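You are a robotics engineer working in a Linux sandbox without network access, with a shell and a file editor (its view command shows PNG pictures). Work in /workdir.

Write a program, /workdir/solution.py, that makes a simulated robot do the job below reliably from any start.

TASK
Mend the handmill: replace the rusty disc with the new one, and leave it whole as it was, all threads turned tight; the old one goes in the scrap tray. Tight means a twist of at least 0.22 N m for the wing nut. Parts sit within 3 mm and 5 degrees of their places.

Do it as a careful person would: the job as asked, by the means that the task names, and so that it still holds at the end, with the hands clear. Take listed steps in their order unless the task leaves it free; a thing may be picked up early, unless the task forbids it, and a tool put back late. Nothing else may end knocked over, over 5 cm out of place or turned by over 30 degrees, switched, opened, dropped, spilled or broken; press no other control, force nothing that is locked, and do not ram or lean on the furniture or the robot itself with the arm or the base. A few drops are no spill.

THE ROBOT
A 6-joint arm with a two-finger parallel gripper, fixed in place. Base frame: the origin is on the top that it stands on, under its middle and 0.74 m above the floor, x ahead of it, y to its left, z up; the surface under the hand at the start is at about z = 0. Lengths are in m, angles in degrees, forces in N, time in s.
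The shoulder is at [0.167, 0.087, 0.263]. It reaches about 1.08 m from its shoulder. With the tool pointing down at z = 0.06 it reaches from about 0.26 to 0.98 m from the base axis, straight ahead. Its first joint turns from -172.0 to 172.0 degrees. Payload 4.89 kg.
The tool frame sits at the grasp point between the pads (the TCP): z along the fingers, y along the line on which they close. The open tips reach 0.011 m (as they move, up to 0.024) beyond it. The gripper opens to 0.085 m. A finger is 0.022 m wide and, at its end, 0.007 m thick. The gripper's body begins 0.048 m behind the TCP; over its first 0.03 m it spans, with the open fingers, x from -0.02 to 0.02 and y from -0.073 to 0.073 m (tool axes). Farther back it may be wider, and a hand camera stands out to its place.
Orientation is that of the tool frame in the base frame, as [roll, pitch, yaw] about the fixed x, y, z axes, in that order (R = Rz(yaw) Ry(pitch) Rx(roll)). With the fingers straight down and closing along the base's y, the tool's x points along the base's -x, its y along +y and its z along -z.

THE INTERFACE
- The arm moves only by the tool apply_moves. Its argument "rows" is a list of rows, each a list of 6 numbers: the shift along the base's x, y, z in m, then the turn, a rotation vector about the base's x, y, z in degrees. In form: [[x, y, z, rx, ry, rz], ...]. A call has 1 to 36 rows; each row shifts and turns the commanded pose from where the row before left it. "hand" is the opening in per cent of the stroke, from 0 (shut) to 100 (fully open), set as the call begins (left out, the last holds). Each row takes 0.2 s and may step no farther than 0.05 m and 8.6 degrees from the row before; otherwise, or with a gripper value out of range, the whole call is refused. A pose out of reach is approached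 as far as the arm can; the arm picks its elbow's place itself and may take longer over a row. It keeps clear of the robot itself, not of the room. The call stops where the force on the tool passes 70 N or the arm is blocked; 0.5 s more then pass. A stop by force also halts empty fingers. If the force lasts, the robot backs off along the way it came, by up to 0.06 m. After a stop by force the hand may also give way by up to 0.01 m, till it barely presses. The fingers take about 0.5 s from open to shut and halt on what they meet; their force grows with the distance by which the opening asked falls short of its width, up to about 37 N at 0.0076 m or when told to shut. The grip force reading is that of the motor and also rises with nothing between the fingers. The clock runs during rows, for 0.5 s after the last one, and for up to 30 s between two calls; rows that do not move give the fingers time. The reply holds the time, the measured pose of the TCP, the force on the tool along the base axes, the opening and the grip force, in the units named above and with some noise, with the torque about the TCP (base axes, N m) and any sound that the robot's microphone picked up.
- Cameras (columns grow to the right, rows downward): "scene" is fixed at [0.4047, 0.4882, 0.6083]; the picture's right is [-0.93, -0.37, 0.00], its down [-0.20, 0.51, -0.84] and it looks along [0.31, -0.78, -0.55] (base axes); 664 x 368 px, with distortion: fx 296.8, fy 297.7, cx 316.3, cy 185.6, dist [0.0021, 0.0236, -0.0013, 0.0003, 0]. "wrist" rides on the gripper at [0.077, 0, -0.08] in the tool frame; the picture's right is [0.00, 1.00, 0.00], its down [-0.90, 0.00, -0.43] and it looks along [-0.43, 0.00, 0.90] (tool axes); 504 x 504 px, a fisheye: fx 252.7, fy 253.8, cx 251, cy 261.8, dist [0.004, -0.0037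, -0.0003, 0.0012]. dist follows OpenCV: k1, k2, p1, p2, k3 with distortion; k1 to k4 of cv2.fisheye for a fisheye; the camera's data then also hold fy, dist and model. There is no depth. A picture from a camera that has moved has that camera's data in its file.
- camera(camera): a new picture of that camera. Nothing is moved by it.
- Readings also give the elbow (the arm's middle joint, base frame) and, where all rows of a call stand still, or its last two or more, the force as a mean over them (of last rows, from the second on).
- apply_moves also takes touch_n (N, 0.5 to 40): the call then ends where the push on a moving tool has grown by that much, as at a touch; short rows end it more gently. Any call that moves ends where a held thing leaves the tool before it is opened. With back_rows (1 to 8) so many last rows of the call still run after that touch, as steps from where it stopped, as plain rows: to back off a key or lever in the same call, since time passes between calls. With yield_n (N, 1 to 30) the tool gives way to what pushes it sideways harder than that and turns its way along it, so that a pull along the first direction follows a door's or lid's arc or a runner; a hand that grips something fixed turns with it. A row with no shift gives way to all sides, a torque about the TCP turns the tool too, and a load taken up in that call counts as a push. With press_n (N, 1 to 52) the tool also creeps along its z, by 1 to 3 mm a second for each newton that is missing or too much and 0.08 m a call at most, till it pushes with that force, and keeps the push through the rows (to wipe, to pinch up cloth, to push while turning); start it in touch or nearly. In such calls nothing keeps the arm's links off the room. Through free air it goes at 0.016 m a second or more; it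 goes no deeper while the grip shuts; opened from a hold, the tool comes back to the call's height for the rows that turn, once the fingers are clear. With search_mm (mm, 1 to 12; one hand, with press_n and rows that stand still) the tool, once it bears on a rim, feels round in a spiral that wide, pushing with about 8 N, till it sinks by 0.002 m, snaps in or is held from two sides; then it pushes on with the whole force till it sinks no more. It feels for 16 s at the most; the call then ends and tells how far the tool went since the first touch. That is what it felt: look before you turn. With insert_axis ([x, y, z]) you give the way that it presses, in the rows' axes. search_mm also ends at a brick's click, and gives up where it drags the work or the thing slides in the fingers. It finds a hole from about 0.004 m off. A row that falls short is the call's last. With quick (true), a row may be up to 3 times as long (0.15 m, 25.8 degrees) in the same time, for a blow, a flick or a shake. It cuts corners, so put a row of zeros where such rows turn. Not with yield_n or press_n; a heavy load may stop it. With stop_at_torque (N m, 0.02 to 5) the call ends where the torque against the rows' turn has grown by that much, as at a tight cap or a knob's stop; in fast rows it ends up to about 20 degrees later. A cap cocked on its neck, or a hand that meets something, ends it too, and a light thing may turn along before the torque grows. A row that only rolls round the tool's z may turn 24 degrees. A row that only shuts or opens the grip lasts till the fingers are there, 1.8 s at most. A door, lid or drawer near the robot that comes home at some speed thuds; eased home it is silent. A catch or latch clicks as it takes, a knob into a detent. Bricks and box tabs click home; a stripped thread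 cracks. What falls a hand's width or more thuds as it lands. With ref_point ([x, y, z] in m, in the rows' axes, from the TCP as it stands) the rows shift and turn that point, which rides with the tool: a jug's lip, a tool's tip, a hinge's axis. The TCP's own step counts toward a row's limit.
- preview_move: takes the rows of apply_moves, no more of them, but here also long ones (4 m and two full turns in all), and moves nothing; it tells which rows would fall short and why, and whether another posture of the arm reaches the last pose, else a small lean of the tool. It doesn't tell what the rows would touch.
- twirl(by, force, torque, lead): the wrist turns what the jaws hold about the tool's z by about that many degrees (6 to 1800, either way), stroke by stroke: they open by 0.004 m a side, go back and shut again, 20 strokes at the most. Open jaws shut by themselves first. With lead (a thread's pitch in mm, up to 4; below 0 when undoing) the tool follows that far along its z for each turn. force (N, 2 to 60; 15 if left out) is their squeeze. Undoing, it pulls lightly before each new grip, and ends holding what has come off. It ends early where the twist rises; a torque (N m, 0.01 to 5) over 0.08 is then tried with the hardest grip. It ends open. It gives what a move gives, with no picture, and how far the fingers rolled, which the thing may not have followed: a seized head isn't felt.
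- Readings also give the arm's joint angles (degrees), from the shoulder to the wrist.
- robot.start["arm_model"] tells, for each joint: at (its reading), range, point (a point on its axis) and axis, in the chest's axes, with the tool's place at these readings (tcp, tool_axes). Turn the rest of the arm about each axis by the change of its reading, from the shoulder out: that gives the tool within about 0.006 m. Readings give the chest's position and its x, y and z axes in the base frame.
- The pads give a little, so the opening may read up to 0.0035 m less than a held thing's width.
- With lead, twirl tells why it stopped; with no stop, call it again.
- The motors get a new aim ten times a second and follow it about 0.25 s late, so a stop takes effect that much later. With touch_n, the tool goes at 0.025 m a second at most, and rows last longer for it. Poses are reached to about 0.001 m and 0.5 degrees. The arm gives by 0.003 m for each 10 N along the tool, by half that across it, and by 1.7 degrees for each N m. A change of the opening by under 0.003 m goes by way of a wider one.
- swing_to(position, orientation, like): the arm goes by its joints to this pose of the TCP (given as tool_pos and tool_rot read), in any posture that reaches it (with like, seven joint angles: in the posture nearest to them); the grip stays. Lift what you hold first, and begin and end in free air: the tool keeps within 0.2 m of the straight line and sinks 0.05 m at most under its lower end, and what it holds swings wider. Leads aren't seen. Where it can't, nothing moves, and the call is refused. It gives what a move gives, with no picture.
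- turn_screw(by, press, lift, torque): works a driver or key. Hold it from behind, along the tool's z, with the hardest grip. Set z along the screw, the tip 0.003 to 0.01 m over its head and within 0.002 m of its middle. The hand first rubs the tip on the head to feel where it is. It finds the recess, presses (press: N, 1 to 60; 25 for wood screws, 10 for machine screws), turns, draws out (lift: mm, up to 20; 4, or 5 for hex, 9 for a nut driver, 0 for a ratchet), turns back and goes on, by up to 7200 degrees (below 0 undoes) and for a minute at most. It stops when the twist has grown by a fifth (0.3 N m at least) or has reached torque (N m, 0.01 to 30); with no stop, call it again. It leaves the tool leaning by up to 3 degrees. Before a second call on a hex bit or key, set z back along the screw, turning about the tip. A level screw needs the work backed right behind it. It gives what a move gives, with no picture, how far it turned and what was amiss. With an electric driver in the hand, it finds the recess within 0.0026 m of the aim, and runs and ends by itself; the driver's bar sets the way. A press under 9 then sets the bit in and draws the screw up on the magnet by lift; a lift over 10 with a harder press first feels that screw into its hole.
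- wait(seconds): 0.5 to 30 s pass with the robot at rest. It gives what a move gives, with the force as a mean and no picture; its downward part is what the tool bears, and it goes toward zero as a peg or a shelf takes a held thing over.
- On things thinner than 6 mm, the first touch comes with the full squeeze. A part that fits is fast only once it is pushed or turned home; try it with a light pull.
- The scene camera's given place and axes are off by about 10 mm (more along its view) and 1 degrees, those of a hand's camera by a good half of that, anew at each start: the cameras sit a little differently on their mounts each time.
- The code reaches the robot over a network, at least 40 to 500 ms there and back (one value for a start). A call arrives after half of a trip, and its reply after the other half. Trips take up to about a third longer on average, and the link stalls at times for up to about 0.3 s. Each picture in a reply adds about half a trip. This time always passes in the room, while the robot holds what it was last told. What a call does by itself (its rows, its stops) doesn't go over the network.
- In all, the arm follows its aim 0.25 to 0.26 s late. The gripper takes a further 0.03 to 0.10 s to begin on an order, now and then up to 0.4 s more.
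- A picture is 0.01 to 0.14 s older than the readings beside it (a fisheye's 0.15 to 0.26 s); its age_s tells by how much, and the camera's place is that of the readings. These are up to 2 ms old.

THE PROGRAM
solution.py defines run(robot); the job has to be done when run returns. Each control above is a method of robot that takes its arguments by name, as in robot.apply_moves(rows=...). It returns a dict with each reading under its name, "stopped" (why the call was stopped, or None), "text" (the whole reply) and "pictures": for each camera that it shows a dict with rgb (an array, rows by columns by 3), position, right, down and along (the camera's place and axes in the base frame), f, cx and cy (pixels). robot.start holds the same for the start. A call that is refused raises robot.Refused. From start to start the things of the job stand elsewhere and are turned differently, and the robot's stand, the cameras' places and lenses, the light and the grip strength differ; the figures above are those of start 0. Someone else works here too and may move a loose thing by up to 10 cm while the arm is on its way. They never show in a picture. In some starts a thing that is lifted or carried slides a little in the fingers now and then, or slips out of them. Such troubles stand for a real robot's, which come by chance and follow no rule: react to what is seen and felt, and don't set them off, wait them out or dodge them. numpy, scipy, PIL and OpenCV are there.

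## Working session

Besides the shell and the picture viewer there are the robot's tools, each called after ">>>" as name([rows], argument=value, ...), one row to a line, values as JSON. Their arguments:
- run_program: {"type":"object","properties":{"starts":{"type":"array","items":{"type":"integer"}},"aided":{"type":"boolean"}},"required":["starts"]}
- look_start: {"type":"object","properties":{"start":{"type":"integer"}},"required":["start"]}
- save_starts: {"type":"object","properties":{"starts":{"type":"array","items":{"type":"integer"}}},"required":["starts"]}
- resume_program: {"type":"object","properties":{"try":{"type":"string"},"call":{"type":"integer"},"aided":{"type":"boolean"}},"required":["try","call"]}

Start 0 reads:
time: 0.0
tool_pos: [0.439, -0.2531, 0.4012]
tool_rot: [-180.0, 0.0, 180.0]
force: [-0.7, -0.4, -0.2]
wrist_torque: [0.0, 0.01, -0.01]
finger_gap: 0.085
gripper_force: 0.1
joint angles: [-50.8, -7.3, 0.0, 103.4, 96.1, 90.0, -50.8]
elbow: [0.0277, 0.0452, 0.6859]
chest position: [-0.0001, 0.0001, 0.2628]
chest axes: [[1.0, 0.0, 0.0], [0.0, 1.0, 0.0], [0.0, 0.0, 1.0]]
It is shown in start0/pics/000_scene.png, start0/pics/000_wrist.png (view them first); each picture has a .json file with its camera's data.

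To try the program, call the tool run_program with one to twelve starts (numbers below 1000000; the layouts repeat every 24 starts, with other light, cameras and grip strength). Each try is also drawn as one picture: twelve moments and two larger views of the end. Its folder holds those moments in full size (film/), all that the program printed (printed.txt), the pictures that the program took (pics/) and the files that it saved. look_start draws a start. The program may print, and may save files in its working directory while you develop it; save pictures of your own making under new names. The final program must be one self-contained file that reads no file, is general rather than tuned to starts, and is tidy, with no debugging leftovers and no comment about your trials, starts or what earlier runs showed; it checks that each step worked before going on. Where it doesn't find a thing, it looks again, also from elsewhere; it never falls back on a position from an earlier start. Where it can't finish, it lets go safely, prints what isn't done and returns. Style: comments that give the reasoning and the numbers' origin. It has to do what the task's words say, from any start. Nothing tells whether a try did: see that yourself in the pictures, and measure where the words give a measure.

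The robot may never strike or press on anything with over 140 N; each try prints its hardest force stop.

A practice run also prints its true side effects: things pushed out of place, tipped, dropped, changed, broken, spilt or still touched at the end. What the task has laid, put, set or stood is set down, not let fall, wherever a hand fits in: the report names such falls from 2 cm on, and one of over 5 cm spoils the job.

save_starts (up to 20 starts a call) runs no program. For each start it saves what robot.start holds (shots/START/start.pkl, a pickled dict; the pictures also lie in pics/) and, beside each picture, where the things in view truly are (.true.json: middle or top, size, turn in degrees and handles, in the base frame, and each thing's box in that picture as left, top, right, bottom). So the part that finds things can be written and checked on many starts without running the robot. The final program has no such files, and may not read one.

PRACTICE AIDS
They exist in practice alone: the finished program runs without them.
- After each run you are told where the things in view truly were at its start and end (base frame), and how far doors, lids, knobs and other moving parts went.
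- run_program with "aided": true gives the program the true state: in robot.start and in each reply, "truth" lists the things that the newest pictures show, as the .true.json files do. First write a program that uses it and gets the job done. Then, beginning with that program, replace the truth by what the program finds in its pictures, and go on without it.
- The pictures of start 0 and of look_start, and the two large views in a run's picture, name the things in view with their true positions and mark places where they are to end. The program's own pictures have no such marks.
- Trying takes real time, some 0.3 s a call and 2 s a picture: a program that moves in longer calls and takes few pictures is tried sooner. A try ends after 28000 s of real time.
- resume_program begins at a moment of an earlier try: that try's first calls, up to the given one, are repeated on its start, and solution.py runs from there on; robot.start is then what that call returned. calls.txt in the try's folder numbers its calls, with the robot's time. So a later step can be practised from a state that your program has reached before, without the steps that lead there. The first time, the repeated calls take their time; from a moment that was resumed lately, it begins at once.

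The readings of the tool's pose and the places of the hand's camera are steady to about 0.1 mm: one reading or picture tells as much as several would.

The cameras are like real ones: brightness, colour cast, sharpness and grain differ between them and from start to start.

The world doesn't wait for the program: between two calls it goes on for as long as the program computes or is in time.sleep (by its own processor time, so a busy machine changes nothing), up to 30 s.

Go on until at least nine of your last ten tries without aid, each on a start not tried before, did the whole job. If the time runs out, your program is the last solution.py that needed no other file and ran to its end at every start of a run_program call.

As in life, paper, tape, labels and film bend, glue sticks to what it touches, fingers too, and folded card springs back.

```bash
cd /workdir; ls -laR . | head -50; cat start0/pics/*.json; nproc; free -g; python3 -c "import numpy, scipy, cv2, PIL; print(numpy.__version__, scipy.__version__, cv2.__version__, PIL.__version__)"
```

```text
.:
total 16
drwxr-xr-x  4 agent agent 4096 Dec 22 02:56 .
drwxr-xr-x 22 root  root  4096 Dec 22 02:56 ..
drwxr-xr-x  2 agent agent 4096 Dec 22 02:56 pics
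drwxr-xr-x  3 agent agent 4096 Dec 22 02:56 start0

./pics:
total 8
drwxr-xr-x 2 agent agent 4096 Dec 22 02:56 .
drwxr-xr-x 4 agent agent 4096 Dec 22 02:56 ..

./start0:
total 12
drwxr-xr-x 3 agent agent 4096 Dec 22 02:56 .
drwxr-xr-x 4 agent agent 4096 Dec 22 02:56 ..
drwxr-xr-x 2 agent agent 4096 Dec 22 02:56 pics

./start0/pics:
total 640
drwxr-xr-x 2 agent agent   4096 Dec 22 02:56 .
drwxr-xr-x 3 agent agent   4096 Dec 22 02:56 ..
-rw-r--r-- 1 agent agent    277 Jan  1  1970 000_scene.json
-rw-r--r-- 1 agent agent 287561 Jan  1  1970 000_scene.png
-rw-r--r-- 1 agent agent    272 Jan  1  1970 000_wrist.json
-rw-r--r-- 1 agent agent 348070 Jan  1  1970 000_wrist.png
{"position": [0.4047, 0.4882, 0.6083], "right": [-0.9285, -0.3713, 0.0], "down": [-0.2031, 0.5077, -0.8372], "along": [0.3109, -0.7774, -0.5468], "f": 296.8, "cx": 316.3, "cy": 185.6, "fy": 297.7, "dist": [0.0021, 0.0236, -0.0013, 0.0003, 0], "model": "radial", "age_s": 0.071}{"position": [0.3619, -0.253, 0.4804], "right": [-0.0002, 1.0, 0.0009], "down": [0.9027, -0.0002, 0.4303], "along": [0.4303, 0.0009, -0.9027], "f": 252.7, "cx": 251.0, "cy": 261.8, "fy": 253.8, "dist": [0.004, -0.0037, -0.0003, 0.0012], "model": "fisheye", "age_s": 0.174}2
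               total        used        free      shared  buff/cache   available
Mem:               3           0           3           0           0           3
Swap:              0           0           0
2.3.5 1.16.1 4.12.0 12.3.0
```

View /workdir/start0/pics/000_scene.png

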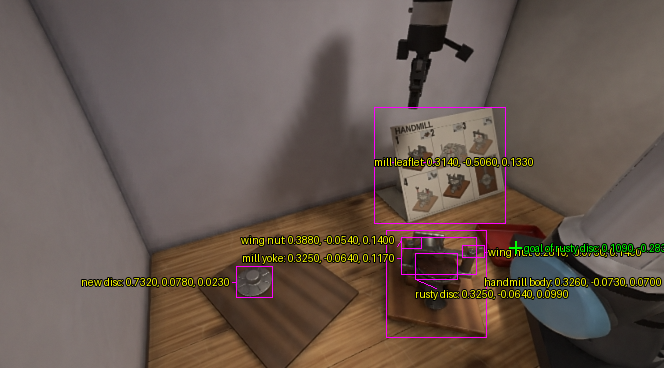

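View /workdir/start0/pics/000_wrist.png

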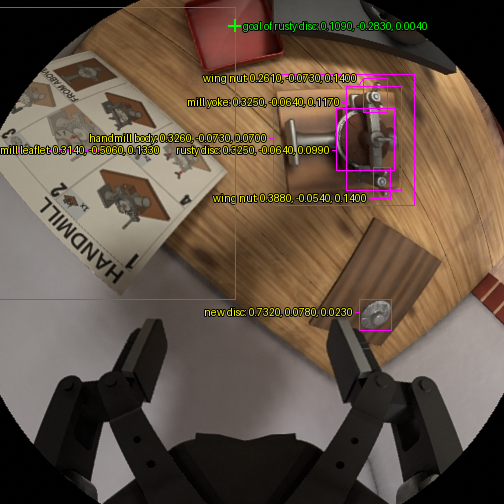

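>>> save_starts(starts=[0,1,2,3,4,5,6,7,8,9,10,11])

```text
shots/0: start.pkl, pics/000_scene.true.json, pics/000_wrist.true.json
shots/1: start.pkl, pics/000_scene.true.json, pics/000_wrist.true.json
shots/2: start.pkl, pics/000_scene.true.json, pics/000_wrist.true.json
shots/3: start.pkl, pics/000_scene.true.json, pics/000_wrist.true.json
shots/4: start.pkl, pics/000_scene.true.json, pics/000_wrist.true.json
shots/5: start.pkl, pics/000_scene.true.json, pics/000_wrist.true.json
shots/6: start.pkl, pics/000_scene.true.json, pics/000_wrist.true.json
shots/7: start.pkl, pics/000_scene.true.json, pics/000_wrist.true.json
shots/8: start.pkl, pics/000_scene.true.json, pics/000_wrist.true.json
shots/9: start.pkl, pics/000_scene.true.json, pics/000_wrist.true.json
shots/10: start.pkl, pics/000_scene.true.json, pics/000_wrist.true.json
shots/11: start.pkl, pics/000_scene.true.json, pics/000_wrist.true.json
```

>>> save_starts(starts=[12,13,14,15,16,17,18,19,20,21,22,23])

```text
shots/12: start.pkl, pics/000_scene.true.json, pics/000_wrist.true.json
shots/13: start.pkl, pics/000_scene.true.json, pics/000_wrist.true.json
shots/14: start.pkl, pics/000_scene.true.json, pics/000_wrist.true.json
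shots/15: start.pkl, pics/000_scene.true.json, pics/000_wrist.true.json
start 16: the simulator could not run this start; take another
shots/17: start.pkl, pics/000_scene.true.json, pics/000_wrist.true.json
shots/18: start.pkl, pics/000_scene.true.json, pics/000_wrist.true.json
shots/19: start.pkl, pics/000_scene.true.json, pics/000_wrist.true.json
shots/20: start.pkl, pics/000_scene.true.json, pics/000_wrist.true.json
shots/21: start.pkl, pics/000_scene.true.json, pics/000_wrist.true.json
shots/22: start.pkl, pics/000_scene.true.json, pics/000_wrist.true.json
shots/23: start.pkl, pics/000_scene.true.json, pics/000_wrist.true.json
```

```bash
cd /workdir; ls -R shots/0; cat shots/0/pics/*.true.json; python3 -c "
import pickle
s=pickle.load(open('shots/0/start.pkl','rb'))
for k,v in s.items():
    if k=='pictures':
        for c,p in v.items(): print(c,{a:(b.shape if a=='rgb' else b) for a,b in p.items()})
    else: print(k,repr(v))
"
```

```text
shots/0:
pics
start.pkl

shots/0/pics:
000_scene.json
000_scene.png
000_scene.true.json
000_wrist.json
000_wrist.png
000_wrist.true.json
{"time_s": 0.0, "things": [{"name": "handmill body", "centre": [0.326, -0.073, 0.07], "size": [0.2, 0.24, 0.14], "yaw": -172.0, "tilt": 0, "foot_top_z": [0.0, 0.14], "box": [386, 230, 486, 337]}, {"name": "new disc", "centre": [0.732, 0.078, 0.023], "size": [0.09, 0.09, 0.026], "yaw": 100.0, "tilt": 0, "foot_top_z": [0.01, 0.036], "box": [236, 266, 272, 297]}, {"name": "mill yoke", "centre": [0.325, -0.064, 0.117], "size": [0.15, 0.028, 0.078], "yaw": -172.0, "tilt": 0, "foot_top_z": [0.078, 0.156], "box": [401, 237, 476, 274]}, {"name": "wing nut", "centre": [0.388, -0.054, 0.14], "size": [0.042, 0.016, 0.024], "yaw": -172.0, "tilt": 0, "foot_top_z": [0.128, 0.152], "box": [401, 237, 421, 248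]}, {"name": "wing nut", "centre": [0.261, -0.073, 0.14], "size": [0.042, 0.016, 0.024], "yaw": -172.0, "tilt": 0, "foot_top_z": [0.128, 0.152], "box": [462, 245, 484, 257]}, {"name": "rusty disc", "centre": [0.325, -0.064, 0.099], "size": [0.09, 0.09, 0.026], "yaw": -172.0, "tilt": 0, "foot_top_z": [0.086, 0.112], "box": [415, 253, 457, 279]}, {"name": "scrap tray", "top": [0.109, -0.283, 0.004], "size": [0.156, 0.136], "yaw": -164.0}, {"name": "mill leaflet", "centre": [0.314, -0.506, 0.133], "size": [0.42, 0.193, 0.265], "yaw": -136.0, "tilt": 0, "foot_top_z": [0.0, 0.265], "box": [374, 107, 505, 223]}]}{"time_s": 0.0, "things": [{"name": "handmill body", "centre": [0.326, -0.073, 0.07], "size": [0.2, 0.24, 0.14], "yaw": -172.0, "tilt": 0, "foot_top_z": [0.0, 0.14], "box": [273, 74, 414, 205]}, {"name": "new disc", "centre": [0.732, 0.078, 0.023], "size": [0.09, 0.09, 0.026], "yaw": 100.0, "tilt": 0, "foot_top_z": [0.01, 0.036], "box": [359, 299, 391, 330]}, {"name": "mill yoke", "centre": [0.325, -0.064, 0.117], "size": [0.15, 0.028, 0.078], "yaw": -172.0, "tilt": 0, "foot_top_z": [0.078, 0.156], "box": [346, 86, 401, 190]}, {"name": "wing nut", "centre": [0.388, -0.054, 0.14], "size": [0.042, 0.016, 0.024], "yaw": -172.0, "tilt": 0, "foot_top_z": [0.128, 0.152], "box": [373, 167, 390, 198]}, {"name": "wing nut", "centre": [0.261, -0.073, 0.14], "size": [0.042, 0.016, 0.024], "yaw": -172.0, "tilt": 0, "foot_top_z": [0.128, 0.152], "box": [363, 78, 387, 112]}, {"name": "rusty disc", "centre": [0.325, -0.064, 0.099], "size": [0.09, 0.09, 0.026], "yaw": -172.0, "tilt": 0, "foot_top_z": [0.086, 0.112], "box": [336, 108, 394, 170]}, {"name": "scrap tray", "top": [0.109, -0.283, 0.004], "size": [0.156, 0.136], "yaw": -164.0}, {"name": "mill leaflet", "centre": [0.314, -0.506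, 0.133], "size": [0.42, 0.193, 0.265], "yaw": -136.0, "tilt": 0, "foot_top_z": [0.0, 0.265], "box": [-36, 7, 235, 299]}]}stopped None
text 'time: 0.0\ntool_pos: [0.439, -0.2531, 0.4012]\ntool_rot: [-180.0, 0.0, 180.0]\nforce: [-0.7, -0.4, -0.2]\nwrist_torque: [0.0, 0.01, -0.01]\nfinger_gap: 0.085\ngripper_force: 0.1\njoint angles: [-50.8, -7.3, 0.0, 103.4, 96.1, 90.0, -50.8]\nelbow: [0.0277, 0.0452, 0.6859]\nchest position: [-0.0001, 0.0001, 0.2628]\nchest axes: [[1.0, 0.0, 0.0], [0.0, 1.0, 0.0], [0.0, 0.0, 1.0]]'
time 0.0
tool_pos [0.439, -0.2531, 0.4012]
tool_rot [-180.0, 0.0, 180.0]
force [-0.7, -0.4, -0.2]
wrist_torque [0.0, 0.01, -0.01]
finger_gap 0.085
gripper_force 0.1
joint angles [-50.8, -7.3, 0.0, 103.4, 96.1, 90.0, -50.8]
elbow [0.0277, 0.0452, 0.6859]
chest position [-0.0001, 0.0001, 0.2628]
chest axes [[1.0, 0.0, 0.0], [0.0, 1.0, 0.0], [0.0, 0.0, 1.0]]
scene {'position': array([0.4047, 0.4882, 0.6083]), 'right': array([-0.9285, -0.3713,  0.    ]), 'down': array([-0.2031,  0.5077, -0.8372]), 'along': array([ 0.3109, -0.7774, -0.5468]), 'f': 296.8, 'cx': 316.3, 'cy': 185.6, 'fy': 297.7, 'dist': array([ 0.0021,  0.0236, -0.0013,  0.0003,  0.    ]), 'model': 'radial', 'age_s': 0.071, 'rgb': (368, 664, 3)}
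wrist {'position': array([ 0.3619, -0.253 ,  0.4804]), 'right': array([-2.e-04,  1.e+00,  9.e-04]), 'down': array([ 9.027e-01, -2.000e-04,  4.303e-01]), 'along': array([ 4.303e-01,  9.000e-04, -9.027e-01]), 'f': 252.7, 'cx': 251.0, 'cy': 261.8, 'fy': 253.8, 'dist': array([ 0.004 , -0.0037, -0.0003,  0.0012]), 'model': 'fisheye', 'age_s': 0.174, 'rgb': (504, 504, 3)}
arm_model {'at': [-50.84, -7.32, 0.0, 103.37, 96.05, 90.0, -50.84], 'range': [[-170.0, 170.0], [-95.0, 112.0], [0.0, 0.0], [2.0, 164.0], [-66.0, 273.0], [-170.0, 170.0], [-175.0, 175.0]], 'point': [[0.06, 0.0, 0.0], [0.167, 0.0871, 0.0], [0.167, 0.0871, 0.0], [0.0312, 0.0464, 0.4216], [0.2774, -0.2559, 0.3803], [0.3759, -0.1756, 0.3803], [0.439, -0.2532, 0.2803]], 'axis': [[0.0, 0.0, 1.0], [0.7754, 0.6315, 0.0], [0.0, 0.0, 0.0], [0.7754, 0.6315, 0.0], [-0.7754, -0.6315, 0.0], [-0.6315, 0.7754, 0.0], [0.0, 0.0, -1.0]], 'slides': [False, False, False, False, False, False, False], 'tcp': [0.439, -0.2532, 0.1382], 'tool_axes': [[-1.0, 0.0, 0.0], [0.0, 1.0, 0.0], [0.0, 0.0, -1.0]]}
```

```bash
cd /workdir; python3 -c "
import pickle,json,os
import numpy as np
for i in range(24):
    if not os.path.exists(f'shots/{i}/start.pkl'): continue
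    s=pickle.load(open(f'shots/{i}/start.pkl','rb'))
    print('==',i,s['tool_pos'],s['tool_rot'],s['joint angles'],s['pictures']['scene']['position'])
    d={}
    for c in ('scene','wrist'):
        for t in json.load(open(f'shots/{i}/pics/000_{c}.true.json'))['things']:
            k=(t['name'],tuple(t.get('centre',t.get('top'))))
            d.setdefault(k,[t,''])[1]+=c[0]
    for k,(t,c) in d.items(): print('   ',c,k,t['size'],t['yaw'],t.get('foot_top_z'))
"
python3 -c "
from PIL import Image
import os
ids=[i for i in range(24) if os.path.exists(f'/workdir/shots/{i}/start.pkl')]
for n in range(2):
    W=Image.new('RGB',(664*3,368*4))
    for j,i in enumerate(ids[n*12:n*12+12]):
        W.paste(Image.open(f'/workdir/shots/{i}/pics/000_scene.png'),(664*(j%3),368*(j//3)))
    W.save(f'/tmp/sc{n}.png')
    W=Image.new('RGB',(504*4,504*3))
    for j,i in enumerate(ids[n*12:n*12+12]):
        W.paste(Image.open(f'/workdir/shots/{i}/pics/000_wrist.png'),(504*(j%4),504*(j//4)))
    W.save(f'/tmp/wr{n}.png')
"
```

```text
== 0 [0.439, -0.2531, 0.4012] [-180.0, 0.0, 180.0] [-50.8, -7.3, 0.0, 103.4, 96.1, 90.0, -50.8] [0.4047 0.4882 0.6083]
    sw ('handmill body', (0.326, -0.073, 0.07)) [0.2, 0.24, 0.14] -172.0 [0.0, 0.14]
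    sw ('new disc', (0.732, 0.078, 0.023)) [0.09, 0.09, 0.026] 100.0 [0.01, 0.036]
    sw ('mill yoke', (0.325, -0.064, 0.117)) [0.15, 0.028, 0.078] -172.0 [0.078, 0.156]
    sw ('wing nut', (0.388, -0.054, 0.14)) [0.042, 0.016, 0.024] -172.0 [0.128, 0.152]
    sw ('wing nut', (0.261, -0.073, 0.14)) [0.042, 0.016, 0.024] -172.0 [0.128, 0.152]
    sw ('rusty disc', (0.325, -0.064, 0.099)) [0.09, 0.09, 0.026] -172.0 [0.086, 0.112]
    sw ('scrap tray', (0.109, -0.283, 0.004)) [0.156, 0.136] -164.0 None
    sw ('mill leaflet', (0.314, -0.506, 0.133)) [0.42, 0.193, 0.265] -136.0 [0.0, 0.265]
== 1 [0.3957, -0.221, 0.305] [-180.0, 0.0, -180.0] [-52.8, -12.3, 0.0, 121.9, 109.6, 90.0, -52.9] [ 0.2274 -0.6422  0.6061]
    sw ('handmill body', (0.446, -0.07, 0.07)) [0.2, 0.24, 0.14] -76.0 [0.0, 0.14]
    sw ('new disc', (0.297, 0.171, 0.023)) [0.09, 0.09, 0.026] 9.0 [0.01, 0.036]
    sw ('mill yoke', (0.436, -0.072, 0.117)) [0.15, 0.028, 0.078] -76.0 [0.078, 0.156]
    sw ('wing nut', (0.421, -0.01, 0.14)) [0.042, 0.016, 0.024] -76.0 [0.128, 0.152]
    sw ('wing nut', (0.451, -0.134, 0.14)) [0.042, 0.016, 0.024] -76.0 [0.128, 0.152]
    sw ('rusty disc', (0.436, -0.072, 0.099)) [0.09, 0.09, 0.026] -76.0 [0.086, 0.112]
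    sw ('scrap tray', (0.624, -0.293, 0.004)) [0.156, 0.136] -63.0 None
    sw ('scrap tray', (0.624, -0.293, 0.014)) [0.17, 0.15, 0.028] -63.0 [0.0, 0.028]
== 2 [0.2686, 0.4919, 0.3246] [180.0, 0.0, 179.9] [52.4, 6.2, 0.0, 101.5, 107.7, 90.0, 52.5] [0.0544 0.648  0.7624]
    sw ('handmill body', (0.164, 0.495, 0.07)) [0.2, 0.24, 0.14] 45.0 [0.0, 0.14]
    sw ('new disc', (0.041, 0.358, 0.013)) [0.09, 0.09, 0.026] 9.0 [0.0, 0.026]
    sw ('mill yoke', (0.171, 0.488, 0.117)) [0.15, 0.028, 0.078] 45.0 [0.078, 0.156]
    sw ('wing nut', (0.126, 0.443, 0.14)) [0.042, 0.016, 0.024] 45.0 [0.128, 0.152]
    sw ('wing nut', (0.217, 0.533, 0.14)) [0.042, 0.016, 0.024] 45.0 [0.128, 0.152]
    sw ('rusty disc', (0.171, 0.488, 0.099)) [0.09, 0.09, 0.026] 45.0 [0.086, 0.112]
    sw ('scrap tray', (0.333, 0.689, 0.004)) [0.156, 0.136] 18.0 None
    sw ('scrap tray', (0.333, 0.689, 0.014)) [0.17, 0.15, 0.028] 18.0 [0.0, 0.028]
== 3 [0.0235, -0.4884, 0.3448] [180.0, 0.0, 180.0] [-110.2, -1.1, 0.0, 106.0, 104.9, 90.0, -110.2] [ 0.3941 -0.4962  0.6033]
    sw ('handmill body', (0.275, -0.312, 0.07)) [0.2, 0.24, 0.14] -92.0 [0.0, 0.14]
    sw ('new disc', (0.403, -0.05, 0.023)) [0.09, 0.09, 0.026] -170.0 [0.01, 0.036]
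    sw ('mill yoke', (0.265, -0.312, 0.117)) [0.15, 0.028, 0.078] -92.0 [0.078, 0.156]
    sw ('wing nut', (0.268, -0.248, 0.14)) [0.042, 0.016, 0.024] -92.0 [0.128, 0.152]
    sw ('wing nut', (0.262, -0.376, 0.14)) [0.042, 0.016, 0.024] -92.0 [0.128, 0.152]
    sw ('rusty disc', (0.265, -0.312, 0.099)) [0.09, 0.09, 0.026] -92.0 [0.086, 0.112]
    sw ('scrap tray', (0.219, -0.594, 0.004)) [0.156, 0.136] -61.0 None
    sw ('scrap tray', (0.219, -0.594, 0.014)) [0.17, 0.15, 0.028] -61.0 [0.0, 0.028]
== 4 [0.4379, -0.2874, 0.4072] [-180.0, 0.0, 180.0] [-53.7, -4.7, 0.0, 100.2, 95.5, 90.0, -53.7] [ 0.23   -0.4944  0.6068]
    sw ('handmill body', (0.406, 0.01, 0.07)) [0.2, 0.24, 0.14] -43.0 [0.0, 0.14]
    sw ('new disc', (0.322, 0.319, 0.023)) [0.09, 0.09, 0.026] 118.0 [0.01, 0.036]
    sw ('mill yoke', (0.399, 0.003, 0.117)) [0.15, 0.028, 0.078] -43.0 [0.078, 0.156]
    sw ('wing nut', (0.352, 0.046, 0.14)) [0.042, 0.016, 0.024] -43.0 [0.128, 0.152]
    sw ('wing nut', (0.445, -0.041, 0.14)) [0.042, 0.016, 0.024] -43.0 [0.128, 0.152]
    sw ('rusty disc', (0.399, 0.003, 0.099)) [0.09, 0.09, 0.026] -43.0 [0.086, 0.112]
    sw ('scrap tray', (0.571, -0.211, 0.004)) [0.156, 0.136] -17.0 None
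    sw ('scrap tray', (0.571, -0.211, 0.014)) [0.17, 0.15, 0.028] -17.0 [0.0, 0.028]
== 5 [0.5921, 0.0309, 0.3993] [-180.0, 0.1, 180.0] [-11.3, 3.5, 0.0, 93.2, 96.8, 90.0, -11.2] [0.4021 0.4901 0.7654]
    sw ('handmill body', (0.342, 0.011, 0.07)) [0.2, 0.24, 0.14] -165.0 [0.0, 0.14]
    sw ('new disc', (0.558, 0.185, 0.022)) [0.09, 0.09, 0.026] -28.0 [-0.001, 0.044]
    sw ('mill yoke', (0.339, 0.02, 0.117)) [0.15, 0.028, 0.078] -165.0 [0.078, 0.156]
    sw ('wing nut', (0.401, 0.037, 0.14)) [0.042, 0.016, 0.024] -165.0 [0.128, 0.152]
    sw ('wing nut', (0.277, 0.004, 0.14)) [0.042, 0.016, 0.024] -165.0 [0.128, 0.152]
    sw ('rusty disc', (0.339, 0.02, 0.099)) [0.09, 0.09, 0.026] -165.0 [0.086, 0.112]
    sw ('scrap tray', (0.214, -0.245, 0.004)) [0.156, 0.136] -144.0 None
== 6 [0.2878, 0.4372, 0.3552] [180.0, 0.0, -180.0] [46.7, -0.9, 0.0, 104.3, 103.4, 90.0, 46.7] [0.0627 0.6477 0.6088]
    sw ('handmill body', (0.307, 0.162, 0.07)) [0.2, 0.24, 0.14] -127.0 [0.0, 0.14]
    sw ('new disc', (0.37, 0.434, 0.023)) [0.09, 0.09, 0.026] 79.0 [0.01, 0.036]
    sw ('mill yoke', (0.299, 0.168, 0.117)) [0.15, 0.028, 0.078] -127.0 [0.078, 0.156]
    sw ('wing nut', (0.338, 0.219, 0.14)) [0.042, 0.016, 0.024] -127.0 [0.128, 0.152]
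    sw ('wing nut', (0.261, 0.116, 0.14)) [0.042, 0.016, 0.024] -127.0 [0.128, 0.152]
    sw ('rusty disc', (0.299, 0.168, 0.099)) [0.09, 0.09, 0.026] -127.0 [0.086, 0.112]
    sw ('scrap tray', (0.283, -0.161, 0.004)) [0.156, 0.136] -99.0 None
    sw ('mill parts board', (0.229, 0.496, 0.005)) [0.26, 0.3, 0.01] -97.0 [0.0, 0.01]
== 7 [0.5057, 0.2051, 0.3464] [180.0, 0.0, 180.0] [8.9, -1.0, 0.0, 105.7, 104.8, 90.0, 8.8] [ 0.4095 -0.4933  0.607 ]
    sw ('handmill body', (0.49, -0.143, 0.07)) [0.2, 0.24, 0.14] -39.0 [0.0, 0.14]
    sw ('new disc', (0.429, 0.105, 0.021)) [0.09, 0.09, 0.026] 102.0 [-0.003, 0.045]
    sw ('mill yoke', (0.484, -0.151, 0.117)) [0.15, 0.028, 0.078] -39.0 [0.078, 0.156]
    sw ('wing nut', (0.434, -0.111, 0.14)) [0.042, 0.016, 0.024] -39.0 [0.128, 0.152]
    sw ('wing nut', (0.534, -0.191, 0.14)) [0.042, 0.016, 0.024] -39.0 [0.128, 0.152]
    sw ('rusty disc', (0.484, -0.151, 0.099)) [0.09, 0.09, 0.026] -39.0 [0.086, 0.112]
    sw ('scrap tray', (0.714, -0.36, 0.004)) [0.156, 0.136] -65.0 None
    sw ('mill parts board', (0.33, 0.229, 0.005)) [0.26, 0.3, 0.01] -25.0 [0.0, 0.01]
== 8 [0.4637, 0.1147, 0.4011] [180.0, 0.0, -180.0] [-2.8, -12.5, 0.0, 107.6, 95.1, 90.0, -2.8] [ 0.2226 -0.4896  0.606 ]
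    sw ('handmill body', (0.359, -0.212, 0.07)) [0.2, 0.24, 0.14] 142.0 [0.0, 0.14]
    sw ('new disc', (0.771, -0.344, 0.023)) [0.09, 0.09, 0.026] -100.0 [0.01, 0.036]
    sw ('mill yoke', (0.365, -0.204, 0.117)) [0.15, 0.028, 0.078] 142.0 [0.078, 0.156]
    sw ('wing nut', (0.415, -0.244, 0.14)) [0.042, 0.016, 0.024] 142.0 [0.128, 0.152]
    sw ('wing nut', (0.314, -0.165, 0.14)) [0.042, 0.016, 0.024] 142.0 [0.128, 0.152]
    sw ('rusty disc', (0.365, -0.204, 0.099)) [0.09, 0.09, 0.026] 142.0 [0.086, 0.112]
    sw ('scrap tray', (0.071, -0.278, 0.004)) [0.156, 0.136] -170.0 None
== 9 [0.3731, -0.3081, 0.3188] [180.0, 0.0, -180.0] [-62.3, -7.2, 0.0, 115.6, 108.4, 90.0, -62.3] [ 0.0504 -0.6362  0.6106]
    sw ('handmill body', (0.445, -0.071, 0.07)) [0.2, 0.24, 0.14] -10.0 [0.0, 0.14]
    sw ('new disc', (0.283, 0.257, 0.023)) [0.09, 0.09, 0.026] 15.0 [0.01, 0.036]
    sw ('mill yoke', (0.443, -0.081, 0.117)) [0.15, 0.028, 0.078] -10.0 [0.078, 0.156]
    sw ('wing nut', (0.38, -0.069, 0.14)) [0.042, 0.016, 0.024] -10.0 [0.128, 0.152]
    sw ('wing nut', (0.506, -0.092, 0.14)) [0.042, 0.016, 0.024] -10.0 [0.128, 0.152]
    sw ('rusty disc', (0.443, -0.081, 0.099)) [0.09, 0.09, 0.026] -10.0 [0.086, 0.112]
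    sw ('scrap tray', (0.643, -0.26, 0.004)) [0.156, 0.136] -44.0 None
    sw ('scrap tray', (0.643, -0.26, 0.014)) [0.17, 0.15, 0.028] -44.0 [0.0, 0.028]
== 10 [0.5419, 0.0664, 0.4067] [180.0, 0.0, 180.0] [-8.2, -2.9, 0.0, 98.5, 95.7, 90.0, -8.1] [0.3968 0.4885 0.6074]
    sw ('handmill body', (0.371, -0.292, 0.07)) [0.2, 0.24, 0.14] -158.0 [0.0, 0.14]
    sw ('new disc', (0.669, -0.317, 0.023)) [0.09, 0.09, 0.026] 24.0 [0.01, 0.036]
    sw ('mill yoke', (0.367, -0.283, 0.117)) [0.15, 0.028, 0.078] -158.0 [0.078, 0.156]
    sw ('wing nut', (0.426, -0.26, 0.14)) [0.042, 0.016, 0.024] -158.0 [0.128, 0.152]
    sw ('wing nut', (0.307, -0.307, 0.14)) [0.042, 0.016, 0.024] -158.0 [0.128, 0.152]
    sw ('rusty disc', (0.367, -0.283, 0.099)) [0.09, 0.09, 0.026] -158.0 [0.086, 0.112]
    sw ('scrap tray', (0.116, -0.284, 0.004)) [0.156, 0.136] -165.0 None
== 11 [0.2569, 0.5541, 0.3235] [-180.0, 0.0, 179.9] [57.3, 13.1, 0.0, 93.4, 106.5, 90.0, 57.3] [ 0.4038 -0.4895  0.6066]
    sw ('handmill body', (0.41, 0.21, 0.07)) [0.2, 0.24, 0.14] 27.0 [0.0, 0.14]
    sw ('new disc', (0.072, 0.412, 0.023)) [0.09, 0.09, 0.026] -52.0 [0.01, 0.036]
    sw ('mill yoke', (0.414, 0.201, 0.117)) [0.15, 0.028, 0.078] 27.0 [0.078, 0.156]
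    sw ('wing nut', (0.357, 0.173, 0.14)) [0.042, 0.016, 0.024] 27.0 [0.128, 0.152]
    sw ('wing nut', (0.472, 0.23, 0.14)) [0.042, 0.016, 0.024] 27.0 [0.128, 0.152]
    sw ('rusty disc', (0.414, 0.201, 0.099)) [0.09, 0.09, 0.026] 27.0 [0.086, 0.112]
    sw ('scrap tray', (0.674, 0.231, 0.004)) [0.156, 0.136] 17.0 None
    sw ('mill parts board', (0.084, 0.36, 0.005)) [0.26, 0.3, 0.01] -9.0 [0.0, 0.01]
== 12 [0.2927, -0.4342, 0.3431] [180.0, 0.0, -180.0] [-77.6, -0.6, 0.0, 105.8, 105.2, 90.0, -77.6] [ 0.3996 -0.6432  0.7631]
    sw ('handmill body', (0.492, -0.132, 0.07)) [0.2, 0.24, 0.14] -74.0 [0.0, 0.14]
    sw ('new disc', (0.438, 0.155, 0.023)) [0.09, 0.09, 0.026] -139.0 [0.01, 0.036]
    sw ('mill yoke', (0.483, -0.135, 0.117)) [0.15, 0.028, 0.078] -74.0 [0.078, 0.156]
    sw ('wing nut', (0.465, -0.074, 0.14)) [0.042, 0.016, 0.024] -74.0 [0.128, 0.152]
    sw ('wing nut', (0.501, -0.196, 0.14)) [0.042, 0.016, 0.024] -74.0 [0.128, 0.152]
    sw ('rusty disc', (0.483, -0.135, 0.099)) [0.09, 0.09, 0.026] -74.0 [0.086, 0.112]
    sw ('scrap tray', (0.715, -0.304, 0.004)) [0.156, 0.136] -35.0 None
== 13 [0.4999, -0.2128, 0.3778] [-179.9, 0.0, -180.0] [-41.7, -2.2, 0.0, 102.2, 100.0, 90.0, -41.8] [ 0.2248 -0.6388  0.7677]
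    sw ('handmill body', (0.507, -0.167, 0.07)) [0.2, 0.24, 0.14] -52.0 [0.0, 0.14]
    sw ('new disc', (0.504, 0.086, 0.013)) [0.09, 0.09, 0.026] -136.0 [0.0, 0.026]
    sw ('mill yoke', (0.499, -0.173, 0.117)) [0.15, 0.028, 0.078] -52.0 [0.078, 0.156]
    sw ('wing nut', (0.46, -0.123, 0.14)) [0.042, 0.016, 0.024] -52.0 [0.128, 0.152]
    sw ('wing nut', (0.539, -0.224, 0.14)) [0.042, 0.016, 0.024] -52.0 [0.128, 0.152]
    sw ('rusty disc', (0.499, -0.173, 0.099)) [0.09, 0.09, 0.026] -52.0 [0.086, 0.112]
    sw ('scrap tray', (0.658, -0.372, 0.004)) [0.156, 0.136] -31.0 None
    sw ('scrap tray', (0.658, -0.372, 0.014)) [0.17, 0.15, 0.028] -31.0 [0.0, 0.028]
== 14 [0.3076, -0.3847, 0.3937] [-180.0, 0.0, -180.0] [-74.3, -7.0, 0.0, 104.2, 97.2, 90.0, -74.2] [ 0.0592 -0.5003  0.6047]
    sw ('handmill body', (0.268, -0.346, 0.07)) [0.2, 0.24, 0.14] -70.0 [0.0, 0.14]
    sw ('new disc', (0.427, -0.024, 0.023)) [0.09, 0.09, 0.026] 69.0 [0.01, 0.036]
    sw ('mill yoke', (0.258, -0.349, 0.117)) [0.15, 0.028, 0.078] -70.0 [0.078, 0.156]
    sw ('wing nut', (0.236, -0.289, 0.14)) [0.042, 0.016, 0.024] -70.0 [0.128, 0.152]
    sw ('wing nut', (0.28, -0.41, 0.14)) [0.042, 0.016, 0.024] -70.0 [0.128, 0.152]
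    sw ('rusty disc', (0.258, -0.349, 0.099)) [0.09, 0.09, 0.026] -70.0 [0.086, 0.112]
    sw ('scrap tray', (0.212, -0.625, 0.004)) [0.156, 0.136] -73.0 None
== 15 [0.4693, -0.2557, 0.3659] [-180.0, 0.0, 180.0] [-48.1, -2.7, 0.0, 104.5, 101.8, 90.0, -48.1] [0.4049 0.4886 0.768 ]
    sw ('handmill body', (0.349, -0.082, 0.07)) [0.2, 0.24, 0.14] -135.0 [0.0, 0.14]
    sw ('new disc', (0.566, -0.002, 0.013)) [0.09, 0.09, 0.026] 45.0 [0.0, 0.026]
    sw ('mill yoke', (0.342, -0.075, 0.117)) [0.15, 0.028, 0.078] -135.0 [0.078, 0.156]
    sw ('wing nut', (0.387, -0.03, 0.14)) [0.042, 0.016, 0.024] -135.0 [0.128, 0.152]
    sw ('wing nut', (0.297, -0.121, 0.14)) [0.042, 0.016, 0.024] -135.0 [0.128, 0.152]
    sw ('rusty disc', (0.342, -0.075, 0.099)) [0.09, 0.09, 0.026] -135.0 [0.086, 0.112]
    sw ('scrap tray', (0.21, -0.269, 0.004)) [0.156, 0.136] -155.0 None
    sw ('mill leaflet', (0.442, -0.358, 0.133)) [0.42, 0.193, 0.265] -132.0 [0.0, 0.265]
    sw ('scrap tray', (0.21, -0.269, 0.014)) [0.17, 0.15, 0.028] -155.0 [0.0, 0.028]
== 17 [0.5558, -0.3161, 0.3951] [180.0, 0.0, -180.0] [-45.7, 11.4, 0.0, 84.9, 96.2, 90.0, -45.6] [ 0.3956 -0.4935  0.7637]
    sw ('handmill body', (0.375, -0.295, 0.07)) [0.2, 0.24, 0.14] 171.0 [0.0, 0.14]
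    sw ('new disc', (0.663, -0.384, 0.023)) [0.09, 0.09, 0.026] -149.0 [0.01, 0.036]
    sw ('mill yoke', (0.376, -0.285, 0.117)) [0.15, 0.028, 0.078] 171.0 [0.078, 0.156]
    sw ('wing nut', (0.44, -0.296, 0.14)) [0.042, 0.016, 0.024] 171.0 [0.128, 0.152]
    sw ('wing nut', (0.313, -0.275, 0.14)) [0.042, 0.016, 0.024] 171.0 [0.128, 0.152]
    sw ('rusty disc', (0.376, -0.285, 0.099)) [0.09, 0.09, 0.026] 171.0 [0.086, 0.112]
    sw ('scrap tray', (0.12, -0.267, 0.004)) [0.156, 0.136] 159.0 None
    sw ('mill parts board', (0.706, -0.254, 0.005)) [0.26, 0.3, 0.01] -169.0 [0.0, 0.01]
== 18 [0.5454, 0.0371, 0.3237] [-180.0, 0.0, 180.0] [-11.6, -0.4, 0.0, 108.7, 108.2, 90.0, -11.6] [ 0.2256 -0.4931  0.6044]
    sw ('handmill body', (0.424, -0.317, 0.07)) [0.2, 0.24, 0.14] 180.0 [0.0, 0.14]
    sw ('new disc', (0.668, -0.338, 0.023)) [0.09, 0.09, 0.026] 36.0 [0.01, 0.036]
    sw ('mill yoke', (0.424, -0.307, 0.117)) [0.15, 0.028, 0.078] 180.0 [0.078, 0.156]
    sw ('wing nut', (0.488, -0.307, 0.14)) [0.042, 0.016, 0.024] 180.0 [0.128, 0.152]
    sw ('wing nut', (0.36, -0.307, 0.14)) [0.042, 0.016, 0.024] 180.0 [0.128, 0.152]
    sw ('rusty disc', (0.424, -0.307, 0.099)) [0.09, 0.09, 0.026] 180.0 [0.086, 0.112]
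    sw ('scrap tray', (0.146, -0.286, 0.004)) [0.156, 0.136] -145.0 None
== 19 [0.3828, -0.2653, 0.3666] [180.0, 0.0, 180.0] [-58.1, -12.2, 0.0, 112.5, 100.3, 90.0, -58.1] [ 0.0498 -0.4941  0.7628]
    sw ('handmill body', (0.377, -0.199, 0.07)) [0.2, 0.24, 0.14] 166.0 [0.0, 0.14]
    sw ('new disc', (0.647, -0.35, 0.023)) [0.09, 0.09, 0.026] 99.0 [0.01, 0.036]
    sw ('mill yoke', (0.38, -0.19, 0.117)) [0.15, 0.028, 0.078] 166.0 [0.078, 0.156]
    sw ('wing nut', (0.442, -0.206, 0.14)) [0.042, 0.016, 0.024] 166.0 [0.128, 0.152]
    sw ('wing nut', (0.318, -0.174, 0.14)) [0.042, 0.016, 0.024] 166.0 [0.128, 0.152]
    sw ('rusty disc', (0.38, -0.19, 0.099)) [0.09, 0.09, 0.026] 166.0 [0.086, 0.112]
    sw ('scrap tray', (0.126, -0.281, 0.004)) [0.156, 0.136] 175.0 None
    sw ('scrap tray', (0.126, -0.281, 0.014)) [0.17, 0.15, 0.028] 175.0 [0.0, 0.028]
== 20 [0.4187, -0.2012, 0.3576] [-179.9, -0.1, 180.0] [-48.1, -12.8, 0.0, 114.2, 101.4, 90.1, -48.1] [ 0.2232 -0.498   0.762 ]
    sw ('handmill body', (0.39, -0.192, 0.07)) [0.2, 0.24, 0.14] -177.0 [0.0, 0.14]
    sw ('new disc', (0.611, -0.199, 0.023)) [0.09, 0.09, 0.026] 10.0 [0.01, 0.036]
    sw ('mill yoke', (0.389, -0.182, 0.117)) [0.15, 0.028, 0.078] -177.0 [0.078, 0.156]
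    sw ('wing nut', (0.453, -0.179, 0.14)) [0.042, 0.016, 0.024] -177.0 [0.128, 0.152]
    sw ('wing nut', (0.325, -0.185, 0.14)) [0.042, 0.016, 0.024] -177.0 [0.128, 0.152]
    sw ('rusty disc', (0.389, -0.182, 0.099)) [0.09, 0.09, 0.026] -177.0 [0.086, 0.112]
    sw ('scrap tray', (0.159, -0.302, 0.004)) [0.156, 0.136] -162.0 None
    sw ('mill parts board', (0.684, -0.217, 0.005)) [0.26, 0.3, 0.01] -177.0 [0.0, 0.01]
    sw ('scrap tray', (0.159, -0.302, 0.014)) [0.17, 0.15, 0.028] -162.0 [0.0, 0.028]
== 21 [0.5226, 0.2027, 0.3115] [180.0, 0.0, 180.0] [8.3, 2.5, 0.0, 107.5, 110.0, 90.0, 8.3] [ 0.2272 -0.4911  0.6068]
    sw ('handmill body', (0.478, -0.142, 0.07)) [0.2, 0.24, 0.14] -80.0 [0.0, 0.14]
    sw ('new disc', (0.437, 0.183, 0.023)) [0.09, 0.09, 0.026] 99.0 [0.01, 0.036]
    sw ('mill yoke', (0.468, -0.144, 0.117)) [0.15, 0.028, 0.078] -80.0 [0.078, 0.156]
    sw ('wing nut', (0.457, -0.081, 0.14)) [0.042, 0.016, 0.024] -80.0 [0.128, 0.152]
    sw ('wing nut', (0.479, -0.207, 0.14)) [0.042, 0.016, 0.024] -80.0 [0.128, 0.152]
    sw ('rusty disc', (0.468, -0.144, 0.099)) [0.09, 0.09, 0.026] -80.0 [0.086, 0.112]
    sw ('scrap tray', (0.722, -0.327, 0.004)) [0.156, 0.136] -52.0 None
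    sw ('mill parts board', (0.301, 0.14, 0.005)) [0.26, 0.3, 0.01] -34.0 [0.0, 0.01]
== 22 [0.0824, -0.4652, 0.3947] [180.0, 0.0, 179.9] [-104.0, -5.8, 0.0, 103.0, 97.2, 90.0, -103.9] [ 0.3995 -0.4984  0.7617]
    sw ('handmill body', (0.327, -0.312, 0.07)) [0.2, 0.24, 0.14] 165.0 [0.0, 0.14]
    sw ('new disc', (0.672, -0.25, 0.023)) [0.09, 0.09, 0.026] -137.0 [0.01, 0.036]
    sw ('mill yoke', (0.33, -0.302, 0.117)) [0.15, 0.028, 0.078] 165.0 [0.078, 0.156]
    sw ('wing nut', (0.392, -0.319, 0.14)) [0.042, 0.016, 0.024] 165.0 [0.128, 0.152]
    sw ('wing nut', (0.268, -0.286, 0.14)) [0.042, 0.016, 0.024] 165.0 [0.128, 0.152]
    sw ('rusty disc', (0.33, -0.302, 0.099)) [0.09, 0.09, 0.026] 165.0 [0.086, 0.112]
    sw ('scrap tray', (0.085, -0.289, 0.004)) [0.156, 0.136] 171.0 None
    sw ('mill leaflet', (0.083, -0.574, 0.133)) [0.42, 0.193, 0.265] 178.0 [0.0, 0.265]
    sw ('scrap tray', (0.085, -0.289, 0.014)) [0.17, 0.15, 0.028] 171.0 [0.0, 0.028]
== 23 [0.473, 0.0199, 0.3428] [180.0, 0.0, -180.0] [-16.2, -12.2, 0.0, 116.0, 103.9, 90.0, -16.1] [ 0.219  -0.4917  0.7641]
    sw ('handmill body', (0.361, -0.265, 0.07)) [0.2, 0.24, 0.14] -162.0 [0.0, 0.14]
    sw ('new disc', (0.696, -0.359, 0.023)) [0.09, 0.09, 0.026] -85.0 [0.01, 0.036]
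    sw ('mill yoke', (0.358, -0.255, 0.117)) [0.15, 0.028, 0.078] -162.0 [0.078, 0.156]
    sw ('wing nut', (0.419, -0.235, 0.14)) [0.042, 0.016, 0.024] -162.0 [0.128, 0.152]
    sw ('wing nut', (0.297, -0.275, 0.14)) [0.042, 0.016, 0.024] -162.0 [0.128, 0.152]
    sw ('rusty disc', (0.358, -0.255, 0.099)) [0.09, 0.09, 0.026] -162.0 [0.086, 0.112]
    sw ('scrap tray', (0.116, -0.286, 0.004)) [0.156, 0.136] 177.0 None
```

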